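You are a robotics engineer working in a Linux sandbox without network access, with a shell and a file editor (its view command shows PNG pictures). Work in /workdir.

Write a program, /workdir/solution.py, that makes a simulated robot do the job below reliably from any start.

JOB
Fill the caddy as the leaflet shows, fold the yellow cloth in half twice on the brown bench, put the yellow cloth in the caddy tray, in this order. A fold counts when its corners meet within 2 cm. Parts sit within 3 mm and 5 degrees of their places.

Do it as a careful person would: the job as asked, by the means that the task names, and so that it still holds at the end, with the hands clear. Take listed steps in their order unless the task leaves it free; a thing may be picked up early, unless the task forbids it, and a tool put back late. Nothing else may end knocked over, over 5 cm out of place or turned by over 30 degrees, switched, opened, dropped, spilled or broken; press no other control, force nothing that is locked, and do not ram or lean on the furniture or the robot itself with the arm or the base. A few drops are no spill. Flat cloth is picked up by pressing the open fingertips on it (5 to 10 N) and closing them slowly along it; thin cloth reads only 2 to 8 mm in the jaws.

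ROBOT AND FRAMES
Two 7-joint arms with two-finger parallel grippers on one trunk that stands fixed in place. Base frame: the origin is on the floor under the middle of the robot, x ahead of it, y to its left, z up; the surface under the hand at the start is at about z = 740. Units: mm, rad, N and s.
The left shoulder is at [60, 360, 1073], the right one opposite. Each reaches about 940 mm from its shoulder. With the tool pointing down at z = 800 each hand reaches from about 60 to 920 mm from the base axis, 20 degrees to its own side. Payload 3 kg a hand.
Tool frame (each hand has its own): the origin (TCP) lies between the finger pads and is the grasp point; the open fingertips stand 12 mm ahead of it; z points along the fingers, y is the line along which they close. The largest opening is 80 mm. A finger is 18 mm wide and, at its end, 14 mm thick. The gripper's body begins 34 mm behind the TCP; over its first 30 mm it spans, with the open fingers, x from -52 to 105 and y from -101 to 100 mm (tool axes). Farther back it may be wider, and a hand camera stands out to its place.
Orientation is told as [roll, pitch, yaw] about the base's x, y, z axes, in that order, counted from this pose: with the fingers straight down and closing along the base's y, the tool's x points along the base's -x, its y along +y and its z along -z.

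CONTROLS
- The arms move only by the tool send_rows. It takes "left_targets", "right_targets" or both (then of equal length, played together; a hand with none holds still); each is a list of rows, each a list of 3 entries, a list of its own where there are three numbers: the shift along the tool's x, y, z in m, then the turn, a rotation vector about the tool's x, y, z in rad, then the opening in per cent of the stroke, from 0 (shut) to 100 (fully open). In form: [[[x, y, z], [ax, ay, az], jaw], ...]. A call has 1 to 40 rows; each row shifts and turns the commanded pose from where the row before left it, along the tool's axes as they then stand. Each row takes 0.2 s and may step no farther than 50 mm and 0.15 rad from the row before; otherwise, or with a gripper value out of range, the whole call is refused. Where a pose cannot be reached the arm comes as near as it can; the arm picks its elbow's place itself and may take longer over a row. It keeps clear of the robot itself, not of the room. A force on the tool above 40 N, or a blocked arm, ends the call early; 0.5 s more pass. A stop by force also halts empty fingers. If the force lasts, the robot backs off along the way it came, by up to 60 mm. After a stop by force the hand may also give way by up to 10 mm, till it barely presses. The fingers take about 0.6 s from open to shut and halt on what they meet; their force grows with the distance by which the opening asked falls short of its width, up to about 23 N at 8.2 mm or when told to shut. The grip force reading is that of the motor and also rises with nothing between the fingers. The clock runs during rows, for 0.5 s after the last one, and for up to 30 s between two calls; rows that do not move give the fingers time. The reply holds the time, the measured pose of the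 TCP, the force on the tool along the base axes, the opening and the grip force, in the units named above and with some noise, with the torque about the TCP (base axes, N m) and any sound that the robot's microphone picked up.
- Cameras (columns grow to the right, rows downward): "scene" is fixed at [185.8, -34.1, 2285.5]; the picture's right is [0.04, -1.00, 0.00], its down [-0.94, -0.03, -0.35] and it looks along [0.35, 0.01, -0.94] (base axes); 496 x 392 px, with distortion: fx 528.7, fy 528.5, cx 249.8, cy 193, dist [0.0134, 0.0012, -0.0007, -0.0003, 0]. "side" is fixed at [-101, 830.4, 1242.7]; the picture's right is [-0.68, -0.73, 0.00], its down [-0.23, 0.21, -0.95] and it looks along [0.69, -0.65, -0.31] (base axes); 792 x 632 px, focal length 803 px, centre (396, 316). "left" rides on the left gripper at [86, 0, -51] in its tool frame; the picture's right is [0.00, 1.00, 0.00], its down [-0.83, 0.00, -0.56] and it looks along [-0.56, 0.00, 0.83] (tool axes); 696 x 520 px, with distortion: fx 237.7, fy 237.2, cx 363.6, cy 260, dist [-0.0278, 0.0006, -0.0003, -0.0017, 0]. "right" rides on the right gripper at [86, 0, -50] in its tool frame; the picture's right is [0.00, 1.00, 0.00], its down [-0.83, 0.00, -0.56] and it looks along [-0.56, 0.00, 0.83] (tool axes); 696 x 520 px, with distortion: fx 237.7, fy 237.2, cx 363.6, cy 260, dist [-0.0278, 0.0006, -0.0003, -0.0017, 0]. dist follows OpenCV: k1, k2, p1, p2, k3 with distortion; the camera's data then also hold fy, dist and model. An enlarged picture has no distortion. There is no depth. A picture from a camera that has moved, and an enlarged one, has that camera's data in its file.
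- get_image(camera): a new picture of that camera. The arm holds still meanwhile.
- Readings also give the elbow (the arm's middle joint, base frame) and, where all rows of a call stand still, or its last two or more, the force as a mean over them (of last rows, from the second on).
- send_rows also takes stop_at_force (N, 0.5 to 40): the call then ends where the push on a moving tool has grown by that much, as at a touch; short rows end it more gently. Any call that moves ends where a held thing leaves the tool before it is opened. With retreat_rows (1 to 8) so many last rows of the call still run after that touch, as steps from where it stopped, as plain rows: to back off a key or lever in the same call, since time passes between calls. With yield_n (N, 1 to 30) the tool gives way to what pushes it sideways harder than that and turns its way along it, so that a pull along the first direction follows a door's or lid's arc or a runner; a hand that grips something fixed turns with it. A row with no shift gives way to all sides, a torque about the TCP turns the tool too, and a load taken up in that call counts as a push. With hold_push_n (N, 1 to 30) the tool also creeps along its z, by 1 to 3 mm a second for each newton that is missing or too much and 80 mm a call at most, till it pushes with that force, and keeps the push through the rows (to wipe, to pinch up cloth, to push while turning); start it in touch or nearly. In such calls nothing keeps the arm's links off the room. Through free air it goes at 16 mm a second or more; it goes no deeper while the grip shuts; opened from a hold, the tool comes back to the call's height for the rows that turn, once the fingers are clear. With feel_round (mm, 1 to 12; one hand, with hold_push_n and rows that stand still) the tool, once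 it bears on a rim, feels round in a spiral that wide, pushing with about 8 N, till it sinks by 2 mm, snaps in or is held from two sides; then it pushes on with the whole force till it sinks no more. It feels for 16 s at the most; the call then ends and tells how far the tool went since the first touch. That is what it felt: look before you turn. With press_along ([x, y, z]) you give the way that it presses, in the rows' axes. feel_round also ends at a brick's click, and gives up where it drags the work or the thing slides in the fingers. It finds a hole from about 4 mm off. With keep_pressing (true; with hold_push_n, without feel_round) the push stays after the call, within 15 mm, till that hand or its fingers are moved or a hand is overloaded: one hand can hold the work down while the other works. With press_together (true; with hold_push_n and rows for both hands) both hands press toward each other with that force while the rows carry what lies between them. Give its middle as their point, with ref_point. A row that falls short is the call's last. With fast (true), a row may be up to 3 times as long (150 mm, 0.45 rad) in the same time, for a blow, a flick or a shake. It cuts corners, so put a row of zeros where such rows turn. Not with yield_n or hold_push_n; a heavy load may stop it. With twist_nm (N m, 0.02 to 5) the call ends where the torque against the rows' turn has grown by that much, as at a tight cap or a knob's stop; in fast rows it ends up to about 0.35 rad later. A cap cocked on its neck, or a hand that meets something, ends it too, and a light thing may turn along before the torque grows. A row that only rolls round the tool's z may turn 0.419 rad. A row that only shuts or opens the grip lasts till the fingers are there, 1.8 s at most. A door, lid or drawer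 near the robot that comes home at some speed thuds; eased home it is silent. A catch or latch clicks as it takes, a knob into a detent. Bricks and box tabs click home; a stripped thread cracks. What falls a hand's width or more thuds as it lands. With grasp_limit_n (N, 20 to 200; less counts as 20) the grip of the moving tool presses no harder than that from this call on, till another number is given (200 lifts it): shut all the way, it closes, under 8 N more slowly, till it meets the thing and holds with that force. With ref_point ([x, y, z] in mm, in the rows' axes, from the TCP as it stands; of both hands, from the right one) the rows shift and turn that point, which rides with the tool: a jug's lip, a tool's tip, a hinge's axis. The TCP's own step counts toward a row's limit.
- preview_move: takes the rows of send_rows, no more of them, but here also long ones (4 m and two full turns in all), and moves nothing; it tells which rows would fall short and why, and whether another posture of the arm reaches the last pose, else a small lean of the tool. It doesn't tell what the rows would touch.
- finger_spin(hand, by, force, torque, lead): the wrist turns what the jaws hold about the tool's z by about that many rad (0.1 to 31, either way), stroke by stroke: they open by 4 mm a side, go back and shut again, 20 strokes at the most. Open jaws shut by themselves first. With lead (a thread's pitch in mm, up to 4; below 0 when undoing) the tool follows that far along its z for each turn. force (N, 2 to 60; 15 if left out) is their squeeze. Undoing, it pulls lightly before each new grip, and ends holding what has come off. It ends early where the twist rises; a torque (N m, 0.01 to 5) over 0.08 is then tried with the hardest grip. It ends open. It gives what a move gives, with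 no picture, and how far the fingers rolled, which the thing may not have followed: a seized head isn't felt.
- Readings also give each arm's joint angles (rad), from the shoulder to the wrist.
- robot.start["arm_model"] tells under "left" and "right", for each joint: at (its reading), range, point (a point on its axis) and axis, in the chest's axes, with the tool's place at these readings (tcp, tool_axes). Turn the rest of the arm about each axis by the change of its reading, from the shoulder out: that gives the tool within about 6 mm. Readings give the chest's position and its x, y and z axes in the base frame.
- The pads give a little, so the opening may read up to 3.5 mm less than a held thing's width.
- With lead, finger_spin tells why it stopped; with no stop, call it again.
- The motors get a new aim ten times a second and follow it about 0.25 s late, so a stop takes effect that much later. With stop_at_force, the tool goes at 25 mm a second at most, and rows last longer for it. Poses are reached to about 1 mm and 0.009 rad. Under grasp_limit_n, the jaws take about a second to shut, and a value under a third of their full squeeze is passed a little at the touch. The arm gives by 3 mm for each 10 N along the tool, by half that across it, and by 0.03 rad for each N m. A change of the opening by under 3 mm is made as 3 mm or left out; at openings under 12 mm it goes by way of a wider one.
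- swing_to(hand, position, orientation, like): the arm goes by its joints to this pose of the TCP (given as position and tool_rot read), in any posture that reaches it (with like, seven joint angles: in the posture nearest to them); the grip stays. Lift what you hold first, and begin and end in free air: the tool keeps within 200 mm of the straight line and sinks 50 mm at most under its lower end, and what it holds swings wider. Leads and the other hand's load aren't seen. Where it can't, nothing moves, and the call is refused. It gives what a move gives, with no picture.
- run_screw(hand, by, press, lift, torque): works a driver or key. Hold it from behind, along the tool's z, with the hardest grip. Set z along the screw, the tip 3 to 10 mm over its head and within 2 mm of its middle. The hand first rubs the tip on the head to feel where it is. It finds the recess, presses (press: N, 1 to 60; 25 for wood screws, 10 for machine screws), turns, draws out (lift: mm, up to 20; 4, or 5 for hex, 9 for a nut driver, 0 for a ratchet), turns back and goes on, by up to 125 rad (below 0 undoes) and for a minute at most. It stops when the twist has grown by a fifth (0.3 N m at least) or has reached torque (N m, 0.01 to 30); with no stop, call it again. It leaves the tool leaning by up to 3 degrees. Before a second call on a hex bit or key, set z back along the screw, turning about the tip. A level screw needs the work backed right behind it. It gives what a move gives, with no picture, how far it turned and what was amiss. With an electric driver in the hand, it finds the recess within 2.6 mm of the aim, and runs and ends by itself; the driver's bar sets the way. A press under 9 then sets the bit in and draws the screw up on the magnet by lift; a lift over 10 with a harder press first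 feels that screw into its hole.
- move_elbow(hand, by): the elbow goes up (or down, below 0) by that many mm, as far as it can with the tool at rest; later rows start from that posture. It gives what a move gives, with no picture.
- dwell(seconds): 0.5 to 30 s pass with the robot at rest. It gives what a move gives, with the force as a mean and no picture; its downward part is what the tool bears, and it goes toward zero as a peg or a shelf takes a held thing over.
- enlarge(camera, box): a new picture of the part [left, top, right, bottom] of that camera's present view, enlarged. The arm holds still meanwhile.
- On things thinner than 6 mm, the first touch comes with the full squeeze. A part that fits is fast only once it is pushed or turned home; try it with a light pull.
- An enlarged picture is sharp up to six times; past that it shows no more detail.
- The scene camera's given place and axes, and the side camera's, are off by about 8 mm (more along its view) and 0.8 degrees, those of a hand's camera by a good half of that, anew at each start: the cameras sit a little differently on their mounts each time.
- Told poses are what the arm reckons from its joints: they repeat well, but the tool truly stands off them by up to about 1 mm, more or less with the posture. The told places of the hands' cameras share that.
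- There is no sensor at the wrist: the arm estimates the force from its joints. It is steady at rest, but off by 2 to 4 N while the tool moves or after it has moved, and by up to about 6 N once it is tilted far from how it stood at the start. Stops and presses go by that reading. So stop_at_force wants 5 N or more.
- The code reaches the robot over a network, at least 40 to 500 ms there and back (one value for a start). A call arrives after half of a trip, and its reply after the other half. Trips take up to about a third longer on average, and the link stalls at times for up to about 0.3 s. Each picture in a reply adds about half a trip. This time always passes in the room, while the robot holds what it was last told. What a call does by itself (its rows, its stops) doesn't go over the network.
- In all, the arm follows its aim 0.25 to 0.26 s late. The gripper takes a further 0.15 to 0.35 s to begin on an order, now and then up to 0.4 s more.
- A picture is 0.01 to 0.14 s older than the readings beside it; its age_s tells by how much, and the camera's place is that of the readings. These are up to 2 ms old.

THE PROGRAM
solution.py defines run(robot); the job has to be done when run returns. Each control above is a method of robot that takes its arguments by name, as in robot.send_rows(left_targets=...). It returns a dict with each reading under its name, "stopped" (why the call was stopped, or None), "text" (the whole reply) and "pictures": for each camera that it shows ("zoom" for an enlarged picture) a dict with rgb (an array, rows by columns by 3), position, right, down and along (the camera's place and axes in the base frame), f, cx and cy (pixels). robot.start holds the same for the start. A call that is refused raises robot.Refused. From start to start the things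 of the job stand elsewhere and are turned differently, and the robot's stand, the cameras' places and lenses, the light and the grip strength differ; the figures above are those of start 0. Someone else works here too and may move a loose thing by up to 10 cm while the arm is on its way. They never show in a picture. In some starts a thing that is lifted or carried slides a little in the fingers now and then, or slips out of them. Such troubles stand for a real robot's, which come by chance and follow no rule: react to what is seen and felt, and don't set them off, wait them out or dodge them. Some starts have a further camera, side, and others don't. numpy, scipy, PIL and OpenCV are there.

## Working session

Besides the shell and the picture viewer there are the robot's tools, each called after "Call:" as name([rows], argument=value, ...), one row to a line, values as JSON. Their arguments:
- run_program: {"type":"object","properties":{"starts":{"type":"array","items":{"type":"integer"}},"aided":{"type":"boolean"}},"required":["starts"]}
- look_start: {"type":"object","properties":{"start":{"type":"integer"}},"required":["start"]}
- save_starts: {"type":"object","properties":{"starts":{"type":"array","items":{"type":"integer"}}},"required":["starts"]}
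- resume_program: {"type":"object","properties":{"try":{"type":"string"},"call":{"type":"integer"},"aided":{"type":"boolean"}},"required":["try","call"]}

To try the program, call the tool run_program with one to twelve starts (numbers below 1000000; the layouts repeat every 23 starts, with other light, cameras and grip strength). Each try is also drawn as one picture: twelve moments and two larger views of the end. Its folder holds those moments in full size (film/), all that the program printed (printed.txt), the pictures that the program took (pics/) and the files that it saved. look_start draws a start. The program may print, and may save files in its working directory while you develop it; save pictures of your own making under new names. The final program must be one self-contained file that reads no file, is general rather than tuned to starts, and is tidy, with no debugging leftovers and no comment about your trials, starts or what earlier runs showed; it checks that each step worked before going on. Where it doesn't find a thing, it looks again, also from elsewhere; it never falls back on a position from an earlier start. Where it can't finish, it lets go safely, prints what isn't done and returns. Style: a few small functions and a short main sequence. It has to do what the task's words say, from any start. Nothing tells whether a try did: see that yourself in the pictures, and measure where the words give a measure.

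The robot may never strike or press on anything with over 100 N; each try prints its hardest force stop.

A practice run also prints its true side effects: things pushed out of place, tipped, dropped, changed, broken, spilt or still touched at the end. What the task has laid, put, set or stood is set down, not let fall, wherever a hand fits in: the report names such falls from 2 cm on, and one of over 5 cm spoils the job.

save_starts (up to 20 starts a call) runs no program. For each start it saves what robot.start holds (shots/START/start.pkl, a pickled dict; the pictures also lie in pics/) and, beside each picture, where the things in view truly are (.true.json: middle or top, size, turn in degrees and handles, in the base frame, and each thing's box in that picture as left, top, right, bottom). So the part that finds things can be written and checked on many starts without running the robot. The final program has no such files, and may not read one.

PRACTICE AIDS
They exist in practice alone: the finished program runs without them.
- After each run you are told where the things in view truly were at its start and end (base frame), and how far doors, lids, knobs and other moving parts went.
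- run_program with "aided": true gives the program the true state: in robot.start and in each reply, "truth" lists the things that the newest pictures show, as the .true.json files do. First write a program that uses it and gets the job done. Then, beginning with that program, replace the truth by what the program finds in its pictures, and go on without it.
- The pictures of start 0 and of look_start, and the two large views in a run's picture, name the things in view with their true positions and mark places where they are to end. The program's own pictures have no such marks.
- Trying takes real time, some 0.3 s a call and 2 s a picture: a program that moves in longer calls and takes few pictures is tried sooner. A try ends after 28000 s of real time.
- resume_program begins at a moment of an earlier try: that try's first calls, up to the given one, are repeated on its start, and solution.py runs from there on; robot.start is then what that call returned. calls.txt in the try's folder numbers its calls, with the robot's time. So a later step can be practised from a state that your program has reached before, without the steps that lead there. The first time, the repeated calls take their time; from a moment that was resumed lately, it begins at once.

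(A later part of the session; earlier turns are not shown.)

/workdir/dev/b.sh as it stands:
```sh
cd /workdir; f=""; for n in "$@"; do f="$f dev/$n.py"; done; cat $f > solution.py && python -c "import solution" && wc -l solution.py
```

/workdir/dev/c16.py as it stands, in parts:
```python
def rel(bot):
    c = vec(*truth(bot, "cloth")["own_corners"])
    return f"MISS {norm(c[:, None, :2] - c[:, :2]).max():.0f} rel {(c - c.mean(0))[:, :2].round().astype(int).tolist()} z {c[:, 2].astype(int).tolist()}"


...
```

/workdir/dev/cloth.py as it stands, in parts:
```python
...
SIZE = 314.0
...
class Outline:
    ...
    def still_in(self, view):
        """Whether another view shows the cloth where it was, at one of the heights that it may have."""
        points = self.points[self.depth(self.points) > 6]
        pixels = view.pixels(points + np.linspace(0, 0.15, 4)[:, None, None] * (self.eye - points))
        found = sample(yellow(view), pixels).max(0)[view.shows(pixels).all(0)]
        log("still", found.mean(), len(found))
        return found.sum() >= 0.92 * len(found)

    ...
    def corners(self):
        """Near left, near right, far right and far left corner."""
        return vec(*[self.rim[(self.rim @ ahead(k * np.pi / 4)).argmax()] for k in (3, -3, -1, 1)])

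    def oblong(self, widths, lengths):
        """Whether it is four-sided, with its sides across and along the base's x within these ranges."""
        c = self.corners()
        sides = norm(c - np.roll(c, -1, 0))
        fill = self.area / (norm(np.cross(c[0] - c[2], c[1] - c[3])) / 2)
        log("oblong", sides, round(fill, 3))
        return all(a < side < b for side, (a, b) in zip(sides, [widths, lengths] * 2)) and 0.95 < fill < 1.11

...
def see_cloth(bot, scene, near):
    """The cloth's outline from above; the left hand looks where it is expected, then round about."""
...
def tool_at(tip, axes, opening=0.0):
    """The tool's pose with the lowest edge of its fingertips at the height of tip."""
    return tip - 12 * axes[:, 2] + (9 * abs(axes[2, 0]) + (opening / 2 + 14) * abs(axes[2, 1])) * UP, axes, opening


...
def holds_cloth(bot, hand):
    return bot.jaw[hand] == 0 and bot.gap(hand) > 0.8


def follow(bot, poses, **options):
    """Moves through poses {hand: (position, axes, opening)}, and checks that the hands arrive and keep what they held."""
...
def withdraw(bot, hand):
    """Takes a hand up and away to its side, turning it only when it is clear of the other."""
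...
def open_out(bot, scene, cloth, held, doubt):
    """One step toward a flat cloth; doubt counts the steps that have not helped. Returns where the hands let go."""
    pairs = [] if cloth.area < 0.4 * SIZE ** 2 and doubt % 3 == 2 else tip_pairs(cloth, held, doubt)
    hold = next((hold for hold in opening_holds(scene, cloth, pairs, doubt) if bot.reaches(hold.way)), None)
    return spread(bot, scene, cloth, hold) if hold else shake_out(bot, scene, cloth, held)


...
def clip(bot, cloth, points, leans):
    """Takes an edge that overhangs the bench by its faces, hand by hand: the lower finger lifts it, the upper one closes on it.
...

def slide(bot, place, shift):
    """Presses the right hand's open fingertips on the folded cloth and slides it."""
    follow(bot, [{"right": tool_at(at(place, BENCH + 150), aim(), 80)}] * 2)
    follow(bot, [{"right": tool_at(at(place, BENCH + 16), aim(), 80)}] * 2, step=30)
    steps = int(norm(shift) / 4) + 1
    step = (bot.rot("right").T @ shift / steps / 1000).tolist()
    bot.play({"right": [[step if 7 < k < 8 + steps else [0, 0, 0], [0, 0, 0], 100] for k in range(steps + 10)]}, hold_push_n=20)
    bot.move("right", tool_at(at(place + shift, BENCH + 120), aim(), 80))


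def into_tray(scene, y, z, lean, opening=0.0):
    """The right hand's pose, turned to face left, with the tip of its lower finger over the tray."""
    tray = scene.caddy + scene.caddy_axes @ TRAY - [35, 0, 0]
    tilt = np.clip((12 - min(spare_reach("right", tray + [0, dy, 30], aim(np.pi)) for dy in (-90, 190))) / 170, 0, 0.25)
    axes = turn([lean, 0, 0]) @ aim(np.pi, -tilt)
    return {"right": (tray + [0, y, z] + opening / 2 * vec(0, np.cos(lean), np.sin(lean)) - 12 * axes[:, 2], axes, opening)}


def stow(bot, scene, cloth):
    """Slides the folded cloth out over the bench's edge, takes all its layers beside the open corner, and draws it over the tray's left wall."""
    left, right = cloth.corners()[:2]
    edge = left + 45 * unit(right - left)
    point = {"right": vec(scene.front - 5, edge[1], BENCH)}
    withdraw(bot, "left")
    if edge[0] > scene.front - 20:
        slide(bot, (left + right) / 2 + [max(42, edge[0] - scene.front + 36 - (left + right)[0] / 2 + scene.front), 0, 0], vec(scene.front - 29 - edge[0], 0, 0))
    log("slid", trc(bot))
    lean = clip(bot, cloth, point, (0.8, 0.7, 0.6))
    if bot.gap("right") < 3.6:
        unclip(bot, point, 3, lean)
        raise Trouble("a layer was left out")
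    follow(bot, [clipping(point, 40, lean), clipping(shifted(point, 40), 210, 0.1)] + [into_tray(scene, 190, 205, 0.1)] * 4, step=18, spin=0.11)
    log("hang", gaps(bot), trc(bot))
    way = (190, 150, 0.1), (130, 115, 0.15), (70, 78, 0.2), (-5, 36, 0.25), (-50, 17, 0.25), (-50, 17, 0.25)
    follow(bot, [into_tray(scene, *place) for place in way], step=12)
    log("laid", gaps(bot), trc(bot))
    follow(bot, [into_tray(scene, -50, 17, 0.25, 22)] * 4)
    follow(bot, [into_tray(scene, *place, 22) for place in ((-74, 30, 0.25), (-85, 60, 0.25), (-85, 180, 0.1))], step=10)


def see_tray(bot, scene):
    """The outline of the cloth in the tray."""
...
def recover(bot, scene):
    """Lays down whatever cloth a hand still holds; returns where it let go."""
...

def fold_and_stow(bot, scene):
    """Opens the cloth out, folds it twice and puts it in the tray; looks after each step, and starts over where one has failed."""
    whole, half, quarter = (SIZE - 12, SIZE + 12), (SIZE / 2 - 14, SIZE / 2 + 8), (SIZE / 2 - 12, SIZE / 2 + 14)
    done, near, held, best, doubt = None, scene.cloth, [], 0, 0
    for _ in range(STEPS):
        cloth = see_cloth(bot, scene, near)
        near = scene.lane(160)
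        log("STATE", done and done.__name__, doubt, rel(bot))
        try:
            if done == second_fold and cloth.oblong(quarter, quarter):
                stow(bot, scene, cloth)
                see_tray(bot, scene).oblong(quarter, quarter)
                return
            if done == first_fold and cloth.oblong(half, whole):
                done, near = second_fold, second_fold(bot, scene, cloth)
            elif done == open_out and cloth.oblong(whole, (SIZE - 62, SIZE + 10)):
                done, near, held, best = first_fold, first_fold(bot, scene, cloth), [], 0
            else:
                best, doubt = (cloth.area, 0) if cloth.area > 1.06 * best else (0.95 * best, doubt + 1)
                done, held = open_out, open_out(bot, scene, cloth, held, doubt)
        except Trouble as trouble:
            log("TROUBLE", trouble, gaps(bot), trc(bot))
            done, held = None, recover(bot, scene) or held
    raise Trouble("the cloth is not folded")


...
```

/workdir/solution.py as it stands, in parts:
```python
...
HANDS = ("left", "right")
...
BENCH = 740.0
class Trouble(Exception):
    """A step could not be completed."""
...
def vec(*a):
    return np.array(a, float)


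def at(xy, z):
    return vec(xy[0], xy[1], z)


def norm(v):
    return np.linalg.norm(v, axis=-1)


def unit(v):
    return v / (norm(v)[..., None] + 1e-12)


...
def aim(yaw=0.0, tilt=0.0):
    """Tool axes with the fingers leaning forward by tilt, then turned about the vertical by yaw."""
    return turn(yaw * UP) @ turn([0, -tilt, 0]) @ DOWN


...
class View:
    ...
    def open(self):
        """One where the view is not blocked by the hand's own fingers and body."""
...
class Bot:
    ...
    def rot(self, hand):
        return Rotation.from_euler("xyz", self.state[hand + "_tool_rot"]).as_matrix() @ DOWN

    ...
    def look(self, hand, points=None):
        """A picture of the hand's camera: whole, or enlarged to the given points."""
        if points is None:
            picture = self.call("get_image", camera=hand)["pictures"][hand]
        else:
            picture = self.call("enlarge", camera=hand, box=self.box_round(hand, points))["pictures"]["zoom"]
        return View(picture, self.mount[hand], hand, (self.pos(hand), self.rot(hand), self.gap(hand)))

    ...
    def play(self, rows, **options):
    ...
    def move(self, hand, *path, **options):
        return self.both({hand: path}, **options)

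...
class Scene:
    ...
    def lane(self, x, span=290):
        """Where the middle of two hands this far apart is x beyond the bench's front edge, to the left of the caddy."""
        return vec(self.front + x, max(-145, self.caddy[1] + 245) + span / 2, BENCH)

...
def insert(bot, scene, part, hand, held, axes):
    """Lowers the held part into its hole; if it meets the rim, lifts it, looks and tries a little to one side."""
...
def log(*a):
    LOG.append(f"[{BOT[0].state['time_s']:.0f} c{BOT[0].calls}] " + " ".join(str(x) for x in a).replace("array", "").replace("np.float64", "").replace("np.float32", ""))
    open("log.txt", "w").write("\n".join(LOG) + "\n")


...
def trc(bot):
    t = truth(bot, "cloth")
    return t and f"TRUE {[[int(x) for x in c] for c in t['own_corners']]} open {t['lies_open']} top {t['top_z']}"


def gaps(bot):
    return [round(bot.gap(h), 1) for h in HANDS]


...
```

```bash
cd /workdir; cat dev/items.py; cat dev/e3.py
```

```text
# ---------------------------------------------------------------- the parts and the caddy

# Mean and spread of each colour, as View.tint gives it.
COLOURS = {
    "amber": ((0.26, -0.35, -0.80), (0.13, 0.19, 0.33)), "cream": ((-0.09, 0.04, 0.15), (0.05, 0.06, 0.28)),
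    "black": ((-0.13, 0.16, -0.90), (0.08, 0.09, 0.50)), "bristle": ((-0.07, -0.03, 0.20), (0.04, 0.06, 0.25)),
    "metal": ((-0.16, 0.16, 0.05), (0.06, 0.08, 0.32)), "red": ((0.75, -0.05, -0.65), (0.25, 0.12, 0.35)),
    "orange": ((0.33, -0.52, -0.30), (0.14, 0.24, 0.38)), "green": ((-0.38, 0.03, -0.45), (0.13, 0.09, 0.45)),
    "blue": ((-0.47, 0.60, -0.35), (0.17, 0.20, 0.45)), "white": ((-0.16, 0.15, 0.38), (0.06, 0.07, 0.22)),
}
BLOCK = BENCH + 28
SEAT = BENCH + 8


def likeness(view, colour):
    """A map of how much each pixel looks like the colour."""
    if colour not in view.maps:
        mean, spread = COLOURS[colour]
        view.maps[colour] = (np.exp(-(((view.tint - mean) / spread) ** 2).sum(2) / 3) * view.open).astype(np.float32)
    return view.maps[colour]


def round_the_axis(z, r, ways):
    """Points (or directions) with the given heights and radii, each in all the level ways."""
    return (z[:, None, None] * UP + r[:, None, None] * ways).reshape(-1, 3)


def across_rings(points, eye):
    """The outward way across the pictures of circles round the z axis."""
    way = unit(np.cross(np.cross(UP, points), points - eye))
    return way * np.sign((way[:, :2] * points[:, :2]).sum(1))[:, None]


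class Part:
    """A solid of revolution. outline lists (height, radius, colour of the piece that ends there) from the foot up."""

    brighter = False

    def __init__(self, name, hole, hold, outline):
        self.name, self.hole, self.bore, self.hold = name, vec(*hole[:2], 0), hole[2], hold
        self.corners = vec((0, 0), *[o[:2] for o in outline])
        colours = np.array([o[2] for o in outline])
        steps = np.diff(self.corners, axis=0)
        self.faces = unit(steps[:, ::-1] * [-1, 1])
        self.banded = colours[1:] != colours[:-1]
        counts = np.ceil(norm(steps) / 8).astype(int) * (norm(steps) > 2)
        piece = np.repeat(np.arange(len(steps)), counts)
        share = np.concatenate([(np.arange(n) + 0.5) / max(n, 1) for n in counts])
        self.z, self.r = (self.corners[piece] + share[:, None] * steps[piece]).T
        self.nz, self.nr = self.faces[piece].T
        self.points, self.normals = round_the_axis(self.z, self.r, circle(14)), round_the_axis(self.nz, self.nr, circle(14))
        self.areas = np.repeat(self.r * norm(steps)[piece] / counts[piece], 14)
        self.colours = np.repeat(colours[piece], 14)
        self.height, self.radius = self.corners.max(0)
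        self.width = 2 * self.r[np.abs(self.z - hold) < 11].max()
        self.opening = min(80, self.width + 24)

    def scores(self, view, foot, shifts, axes=LEVEL):
        """How well the picture's colours agree with the part at each shift from foot."""
        points, normals = foot + self.points @ axes.T, self.normals @ axes.T
        facing = (normals * unit(view.eye - points)).sum(1)
        weight = self.areas * facing * (facing > 0.3) * (points[:, 2] > BLOCK * (foot[2] == SEAT))
        total, shares = np.zeros(len(shifts)), 1e-9
        for colour in set(self.colours[weight > 0]):
            alike, mine = likeness(view, colour), self.colours == colour
            inside, rim = mine & (weight > 0), mine & (np.abs(facing) < 0.25) & (self.areas > 12)
            share = np.sqrt(weight[inside].sum())
            total += sample(alike, view.pixels(shifts[:, None] + points[inside])) @ weight[inside] / share
            if rim.any():
                total -= share * sample(alike, view.pixels(shifts[:, None] + points[rim] + 4 * normals[rim])).mean(1)
            shares += share
        return total / shares

    def contour(self, eye):
        """Points on the flanks, rims and colour borders that show from eye, and the ways across them (own axes)."""
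        cos = (self.r - self.nz * (eye[2] - self.z) / (self.nr + 1e-9)) / (norm(eye[:2]) + 1e-9)
        on = np.abs(cos) < 0.9
        angle = np.arctan2(eye[1], eye[0]) + np.arccos(cos[on])[:, None] * [-1, 1]
        ways = np.stack([np.cos(angle), np.sin(angle), 0 * angle], -1)
        rims = round_the_axis(*self.corners[1:-1].T, circle(32))
        below, above = ((round_the_axis(*f.T, circle(32)) * unit(eye - rims)).sum(1) for f in (self.faces[:-1], self.faces[1:]))
        bend = self.faces[1:, 0] * self.faces[:-1, 1] - self.faces[1:, 1] * self.faces[:-1, 0]
        rims = rims[(below * above < 0) & np.repeat(bend > 0.4, 32) | (np.minimum(below, above) > 0.3) & np.repeat(self.banded, 32)]
        return (np.vstack([round_the_axis(self.z[on], self.r[on], ways), rims]),
                np.vstack([round_the_axis(self.nz[on], self.nr[on], ways), across_rings(rims, eye)]))

    def box(self, foot, axes=LEVEL, margin=8):
        return foot + np.vstack([(self.radius + margin) * circle(8) + z * UP for z in (-margin, self.height + margin)]) @ axes.T


class Hole:
    """The rim of a part's hole; it is looked for and measured like a part."""

    brighter = True

    def __init__(self, radius):
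        self.radius = radius

    def scores(self, view, centre, shifts):
        inner, outer = (view.pixels(centre + shifts[:, None] + (self.radius + d) * circle(20)) for d in (-2.2, 2.2))
        step = (sample(view.tint[..., 2], outer) - sample(view.tint[..., 2], inner)) * view.shows(outer) * view.shows(inner)
        return np.clip(step / 0.3, -1, 1).mean(1) - 0.3

    def contour(self, eye):
        return self.radius * circle(48), across_rings(self.radius * circle(48), eye)


# In the leaflet's order: the hole's place from the caddy's middle with its radius, the height to grip at, the outline.
PARTS = [
    Part("oil bottle", (-78, 40, 20.45), 96, [
        (0, 19.7, "amber"), (23.2, 20.4, "amber"), (60.3, 20.4, "cream"), (65.4, 19.8, "amber"), (83.5, 10, "amber"),
        (83.6, 12.1, "black"), (100, 11.8, "black"), (100, 0, "black")]),
    Part("wax brush", (-76, -40, 10.45), 96, [
        (0, 9.8, "red"), (31, 9.9, "red"), (58.5, 7.9, "red"), (74.5, 9.8, "red"), (74.6, 10.4, "metal"), (92.3, 10.4, "metal"),
        (108, 11.5, "bristle"), (118.3, 9.2, "bristle"), (121, 0, "bristle")]),
    Part("touch-up pen", (-76.2, -103, 8.4), 92, [
        (0, 7.9, "orange"), (28.9, 8.3, "orange"), (70.4, 8.4, "cream"), (78.7, 8.6, "orange"), (111.6, 8.5, "orange"),
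        (111.6, 0, "orange")]),
    Part("wax tin", (-135.8, 85, 27.45), 36, [
        (0, 26.3, "metal"), (3.7, 27.2, "metal"), (31.6, 27, "green"), (42.6, 27.5, "metal"), (43, 24.1, "metal"), (43, 0, "green")]),
    Part("filler stick", (-138.9, -5, 14.5), 60, [
        (0, 13.9, "blue"), (21.1, 14.4, "blue"), (46.3, 14.6, "cream"), (77.3, 14.5, "blue"), (77.3, 0, "blue")]),
    Part("graphite puffer", (-139.1, -84.8, 12.5), 66, [
        (0, 11.8, "black"), (23.1, 12.3, "black"), (55.3, 12.5, "metal"), (62.3, 11.7, "black"), (68.3, 7.2, "black"),
        (76.5, 7.1, "white"), (79, 3.8, "white"), (96, 2, "white"), (96, 0, "white")]),
]
HOLE = {part: Hole(part.bore) for part in PARTS}
SEEN = 0.25


def fit(residuals, start):
    return least_squares(residuals, start, loss="soft_l1", f_scale=0.2).x


def search(thing, view, place, span, step=2.0):
    """The best place for a standing part or a hole within span of place, and its score."""
    shifts = square(span, step)
    scores = thing.scores(view, place, shifts)
    return place + shifts[scores.argmax()], scores.max()


def sight(thing, view, place, reach, axes=LEVEL):
    """The thing's own edge points that the view shows, and the planes in which it shows them."""
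    points, across = thing.contour((view.eye - place) @ axes)
    found, planes = view.edges(place + points @ axes.T, across @ axes.T, reach, thing.brighter)
    return points[found], planes


def refine(thing, view, place):
    """Fits a standing part or a hole to the edges near its place."""
    for reach in (2.5, 1.2, 0.7):
        points, planes = sight(thing, view, place, reach)
        place = place + at(fit(lambda d: np.r_[view.miss(place + at(d, 0) + points, planes), 0.1 * d], np.zeros(2)), 0)
    return place


def fit_pose(part, view, foot, axes, spread):
    """Fits a part's foot and axes to its edges. spread: how far they may shift (mm) and turn (rad) along their axes."""
    def pose(x):
        turned = axes @ turn(at(x[3:] * spread[3:], 0))
        return foot + axes @ (x[:3] * spread[:3]) + part.hold * (axes - turned)[:, 2], turned

    def residuals(x):
        place, turned = pose(x)
        return np.r_[view.miss(place + points @ turned.T, planes), 0.25 * x]

    x = np.zeros(5)
    for reach in (3, 2, 1.2, 0.7):
        points, planes = sight(part, view, pose(x)[0], reach, pose(x)[1])
        x = fit(residuals, x)
    return pose(x)


def fit_caddy(views, free, middle, axes):
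    """Fits the caddy's middle and axes to the rims of its free holes."""
    def residuals(x):
        turned = turn(x[3] / 100 * UP) @ axes
        misses = [view.miss(middle + x[:3] + turned @ p.hole + points, planes) for view, p, points, planes in rims]
        return np.concatenate(misses + [x * [0.05, 0.05, 0.5, 0.5]])

    x = np.zeros(4)
    for reach in (2.5, 1.2, 0.6):
        rims = [(view, p, *sight(HOLE[p], view, middle + x[:3] + turn(x[3] / 100 * UP) @ axes @ p.hole, reach)) for view in views for p in free]
        x = fit(residuals, x)
    return middle + x[:3], turn(x[3] / 100 * UP) @ axes


def scan_for(part, views):
    """Searches the whole bench for a standing part; returns its foot and the score."""
    best = None, -1.0
    for view in views:
        for tile in grid(np.arange(580, 1000, 100), np.arange(-800, 900, 100)) + BENCH * UP:
            if norm((tile - view.eye)[:2]) < 560 and view.shows(view.pixels(tile + square(50, 50))).any():
                best = max(best, search(part, view, tile, 50, 5 if part.radius < 15 else 8.3), key=lambda b: b[1])
    return best


def scan_for_caddy(views, free):
    """Searches for the pattern of the free holes; returns the caddy's middle, its axes and the score."""
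    xs, ys = np.arange(400, 1100, 2.0), np.arange(-1000, 500, 2.0)
    best = None, None, -1.0
    for view in views:
        px = view.pixels(grid(xs, ys).reshape(len(xs), -1, 3) + BLOCK * UP)
        light, shown = sample(view.tint[..., 2], px), view.shows(px)
        rims = {}
        for part in free:
            rims[part] = 0
            for c in circle(16)[:, :2]:
                inner, outer = (np.rint(-c * (part.bore + d) / 2).astype(int) for d in (-3.5, 3.5))
                step = (np.roll(light, outer, (0, 1)) - np.roll(light, inner, (0, 1))) * np.roll(shown, outer, (0, 1))
                rims[part] = rims[part] + np.clip(step / 0.3, -1, 1) * np.roll(shown, inner, (0, 1)) / 16
        for yaw in np.radians(np.arange(-40, 41, 2)):
            axes = turn(yaw * UP)
            total = sum(np.roll(rims[p], np.rint(-axes @ p.hole / 2).astype(int)[:2], (0, 1)) for p in free) / len(free)
            i, j = np.unravel_index(total.argmax(), total.shape)
            best = max(best, (vec(xs[i], ys[j], BLOCK), axes, total[i, j] - 0.3 - 0.02 * abs(yaw)), key=lambda b: b[2])
    return best


def calibrate(views, places):
    """Solves for both hand cameras' mounts and for the places of the things that their views show."""
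    sightings = []
    for view in views:
        for thing, place in places.items():
            if norm(place - view.eye) < 480:
                found, score = search(thing, view, place, 22)
                if score > SEEN:
                    sightings.append((view, thing, *sight(thing, view, refine(thing, view, found), 0.7)))
    things, spread = list(places), vec(4, 4, 4, 0.007, 0.007, 0.007)

    def unpack(x):
        return ({h: x[6 * k:6 * k + 6] * spread for k, h in enumerate(HANDS)},
                {t: places[t] + at(x[12 + 2 * k:], 0) for k, t in enumerate(things)})

    def residuals(x):
        mounts, where = unpack(x)
        for view in views:
            view.remount(mounts[view.hand])
        misses = [view.miss(where[thing] + points, planes) for view, thing, points, planes in sightings]
        return np.concatenate(misses + [x[:12], x[12:] / 20])

    mounts, where = unpack(fit(residuals, np.zeros(12 + 2 * len(things))))
    for view in views:
        view.remount(mounts[view.hand])
    return mounts, where


def run(robot):
    bot, scene = Bot(robot), Scene()
    fill_caddy(bot, scene)
    bot.look("right")
```

```bash
cd /workdir; python - <<'EOF'
import re
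s=open('dev/cloth.py').read()
a=s.index('def slide(bot'); b=s.index('def into_tray')
s=s[:a]+'''def clip_point(cloth):
    """Where the near edge of the twice folded cloth is taken: beside its open corner."""
    left, right = cloth.corners()[:2]
    return left + 45 * unit(right - left)


def slide_out(bot, scene, cloth):
    """Presses the right hand's open fingertips on the folded cloth and slides it till its near edge overhangs the bench."""
    place, shift = cloth.corners()[:2].mean(0) + [45, 0, 0], vec(scene.front - 29 - clip_point(cloth)[0], 0, 0)
    withdraw(bot, "left")
    follow(bot, [{"right": tool_at(at(place, BENCH + 150), aim(), 80)}] * 2)
    if not cloth.still_in(bot.look("right")):
        raise Trouble("the cloth has been moved")
    follow(bot, [{"right": tool_at(at(place, BENCH + 16), aim(), 80)}] * 2, step=30)
    steps = int(norm(shift) / 4) + 1
    step = (bot.rot("right").T @ shift / steps / 1000).tolist()
    bot.play({"right": [[step if 7 < k < 8 + steps else [0, 0, 0], [0, 0, 0], 100] for k in range(steps + 10)]}, hold_push_n=20)
    bot.move("right", tool_at(at(place + shift, BENCH + 120), aim(), 80))
    return cloth.middle + shift


'''+s[b:]
a=s.index('def stow('); b=s.index('    lean = clip(bot, cloth, point, (0.8')
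s=s[:a]+'''def stow(bot, scene, cloth):
    """Takes all layers of the folded cloth where it overhangs the bench, and draws it over the tray's left wall."""
    point = {"right": vec(scene.front - 5, clip_point(cloth)[1], BENCH)}
    withdraw(bot, "left")
'''+s[b:]
a=s.index('def fold_and_stow'); 
s=s[:a]+'''def next_step(scene, cloth, done):
    """What follows the step that was done last, if the cloth looks as that step should leave it."""
    whole, half, quarter = (SIZE - 12, SIZE + 12), (SIZE / 2 - 14, SIZE / 2 + 8), (SIZE / 2 - 14, SIZE / 2 + 16)
    if done in (second_fold, slide_out) and cloth.oblong(quarter, quarter):
        return stow if clip_point(cloth)[0] < scene.front - 18 else slide_out
    if done == first_fold and cloth.oblong(half, whole):
        return second_fold
    if done == open_out and cloth.oblong(whole, (SIZE - 62, SIZE + 10)):
        return first_fold
    return open_out


def fold_and_stow(bot, scene):
    """Opens the cloth out, folds it twice and puts it in the tray; looks after each step, and starts over where one has failed."""
    done, failed, near, held, best, doubt = None, None, scene.cloth, [], 0, 0
    for _ in range(STEPS):
        cloth = see_cloth(bot, scene, near)
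        step, near = next_step(scene, cloth, done), scene.lane(160)
        log("STATE", done and done.__name__, "->", step.__name__, doubt, rel(bot))
        try:
            if step == open_out:
                best, doubt = (cloth.area, 0) if cloth.area > 1.06 * best else (0.95 * best, doubt + 1)
                held = open_out(bot, scene, cloth, held, doubt)
            else:
                near, held, best = step(bot, scene, cloth), [], 0
            if step == stow:
                see_tray(bot, scene).oblong((0, 1), (0, 1))
                return
            done, failed = step, None
        except Trouble as trouble:
            log("TROUBLE", trouble, gaps(bot), trc(bot))
            if step in (open_out, first_fold, failed) or any(holds_cloth(bot, h) for h in HANDS):
                done = None
            failed, held = step, recover(bot, scene) or held
    raise Trouble("the cloth is not folded")


STEPS = 16
'''
open('dev/cloth.py','w').write(s)
EOF
sh dev/b.sh core items fill cloth quick c17 dbg; python - <<'EOF'
import sys; sys.path.insert(0,'/workdir')
import ast,builtins
src=open('/workdir/solution.py').read()
import solution
t=ast.parse(src)
names={n.id for n in ast.walk(t) if isinstance(n,ast.Name) and isinstance(n.ctx,ast.Load)}
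stored={n.id for n in ast.walk(t) if isinstance(n,ast.Name) and isinstance(n.ctx,ast.Store)}|{a.arg for n in ast.walk(t) if isinstance(n,ast.arguments) for a in n.args+n.kwonlyargs+([n.vararg] if n.vararg else [])+([n.kwarg] if n.kwarg else [])}|{n.name for n in ast.walk(t) if isinstance(n,(ast.FunctionDef,ast.ExceptHandler))}
print(names-stored-set(dir(solution))-set(dir(builtins)))
EOF
cat dev/r1.py dev/m0.py dev/c16.py; ls runs | tail -20; ls runs/051_start*/ | head -20
```

```text
1599 solution.py
set()


def resumed(robot):
    """dev only: bot and scene for a resumed try"""
    bot, scene = Bot(robot), Scene()
    bot.mount = {h: vec(*m) for h, m in MOUNT.items()}
    scene.caddy = vec(730, CADDY_Y, BLOCK)
    scene.front = 523.0
    scene.feet = {p: at(scene.hole(p), SEAT) for p in PARTS}
    scene.seated = list(PARTS)
    return bot, scene


MOUNT = {'left': [-0.4671, 4.2579, -4.5575, -0.0025, 0.0033, -0.005], 'right': [2.49, -2.19, 1.07, -0.007, 0.002, 0.002]}
CADDY_Y = -170


def rel(bot):
    c = vec(*truth(bot, "cloth")["own_corners"])
    return f"MISS {norm(c[:, None, :2] - c[:, :2]).max():.0f} rel {(c - c.mean(0))[:, :2].round().astype(int).tolist()} z {c[:, 2].astype(int).tolist()}"


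def half_miss(bot):
    own = vec(*truth(bot, "cloth")["own_corners"])
    return np.sort(norm(own[:, None, :2] - own[:, :2]), 1)[:, 1].max()


def run(robot):
    bot, scene = resumed(robot)
    cloth = see_cloth(bot, scene, vec(660, 200, BENCH))
    log("FOLD1", half_miss(bot).round(), cloth.oblong(0, (0, 1), (0, 1)), cloth.corners(0)[:, :2].round().tolist(), trc(bot))
    second_fold(bot, scene, cloth)
    cloth = see_cloth(bot, scene, vec(610, 140, BENCH))
    cloth.oblong(cloth.heading(), (0, 1), (0, 1))
    log("FOLD2", round(np.degrees(cloth.heading())), rel(bot))
    stow(bot, scene, cloth)
    log("STOWED", rel(bot))
047_start1
048_start1
049_start1
050_start1
051_start1
051_start10
051_start11
051_start18
051_start19
051_start2
051_start3
051_start5
052_start1
053_start1
054_start1
055_start1
056_start1
057_start1
058_start1
059_start1
runs/051_start1/:
calls.txt
film
film.png
log.txt
pics
printed.txt
solution.py
views.pkl

runs/051_start10/:
calls.txt
film
film.png
log.txt
pics
printed.txt
solution.py
views.pkl
```

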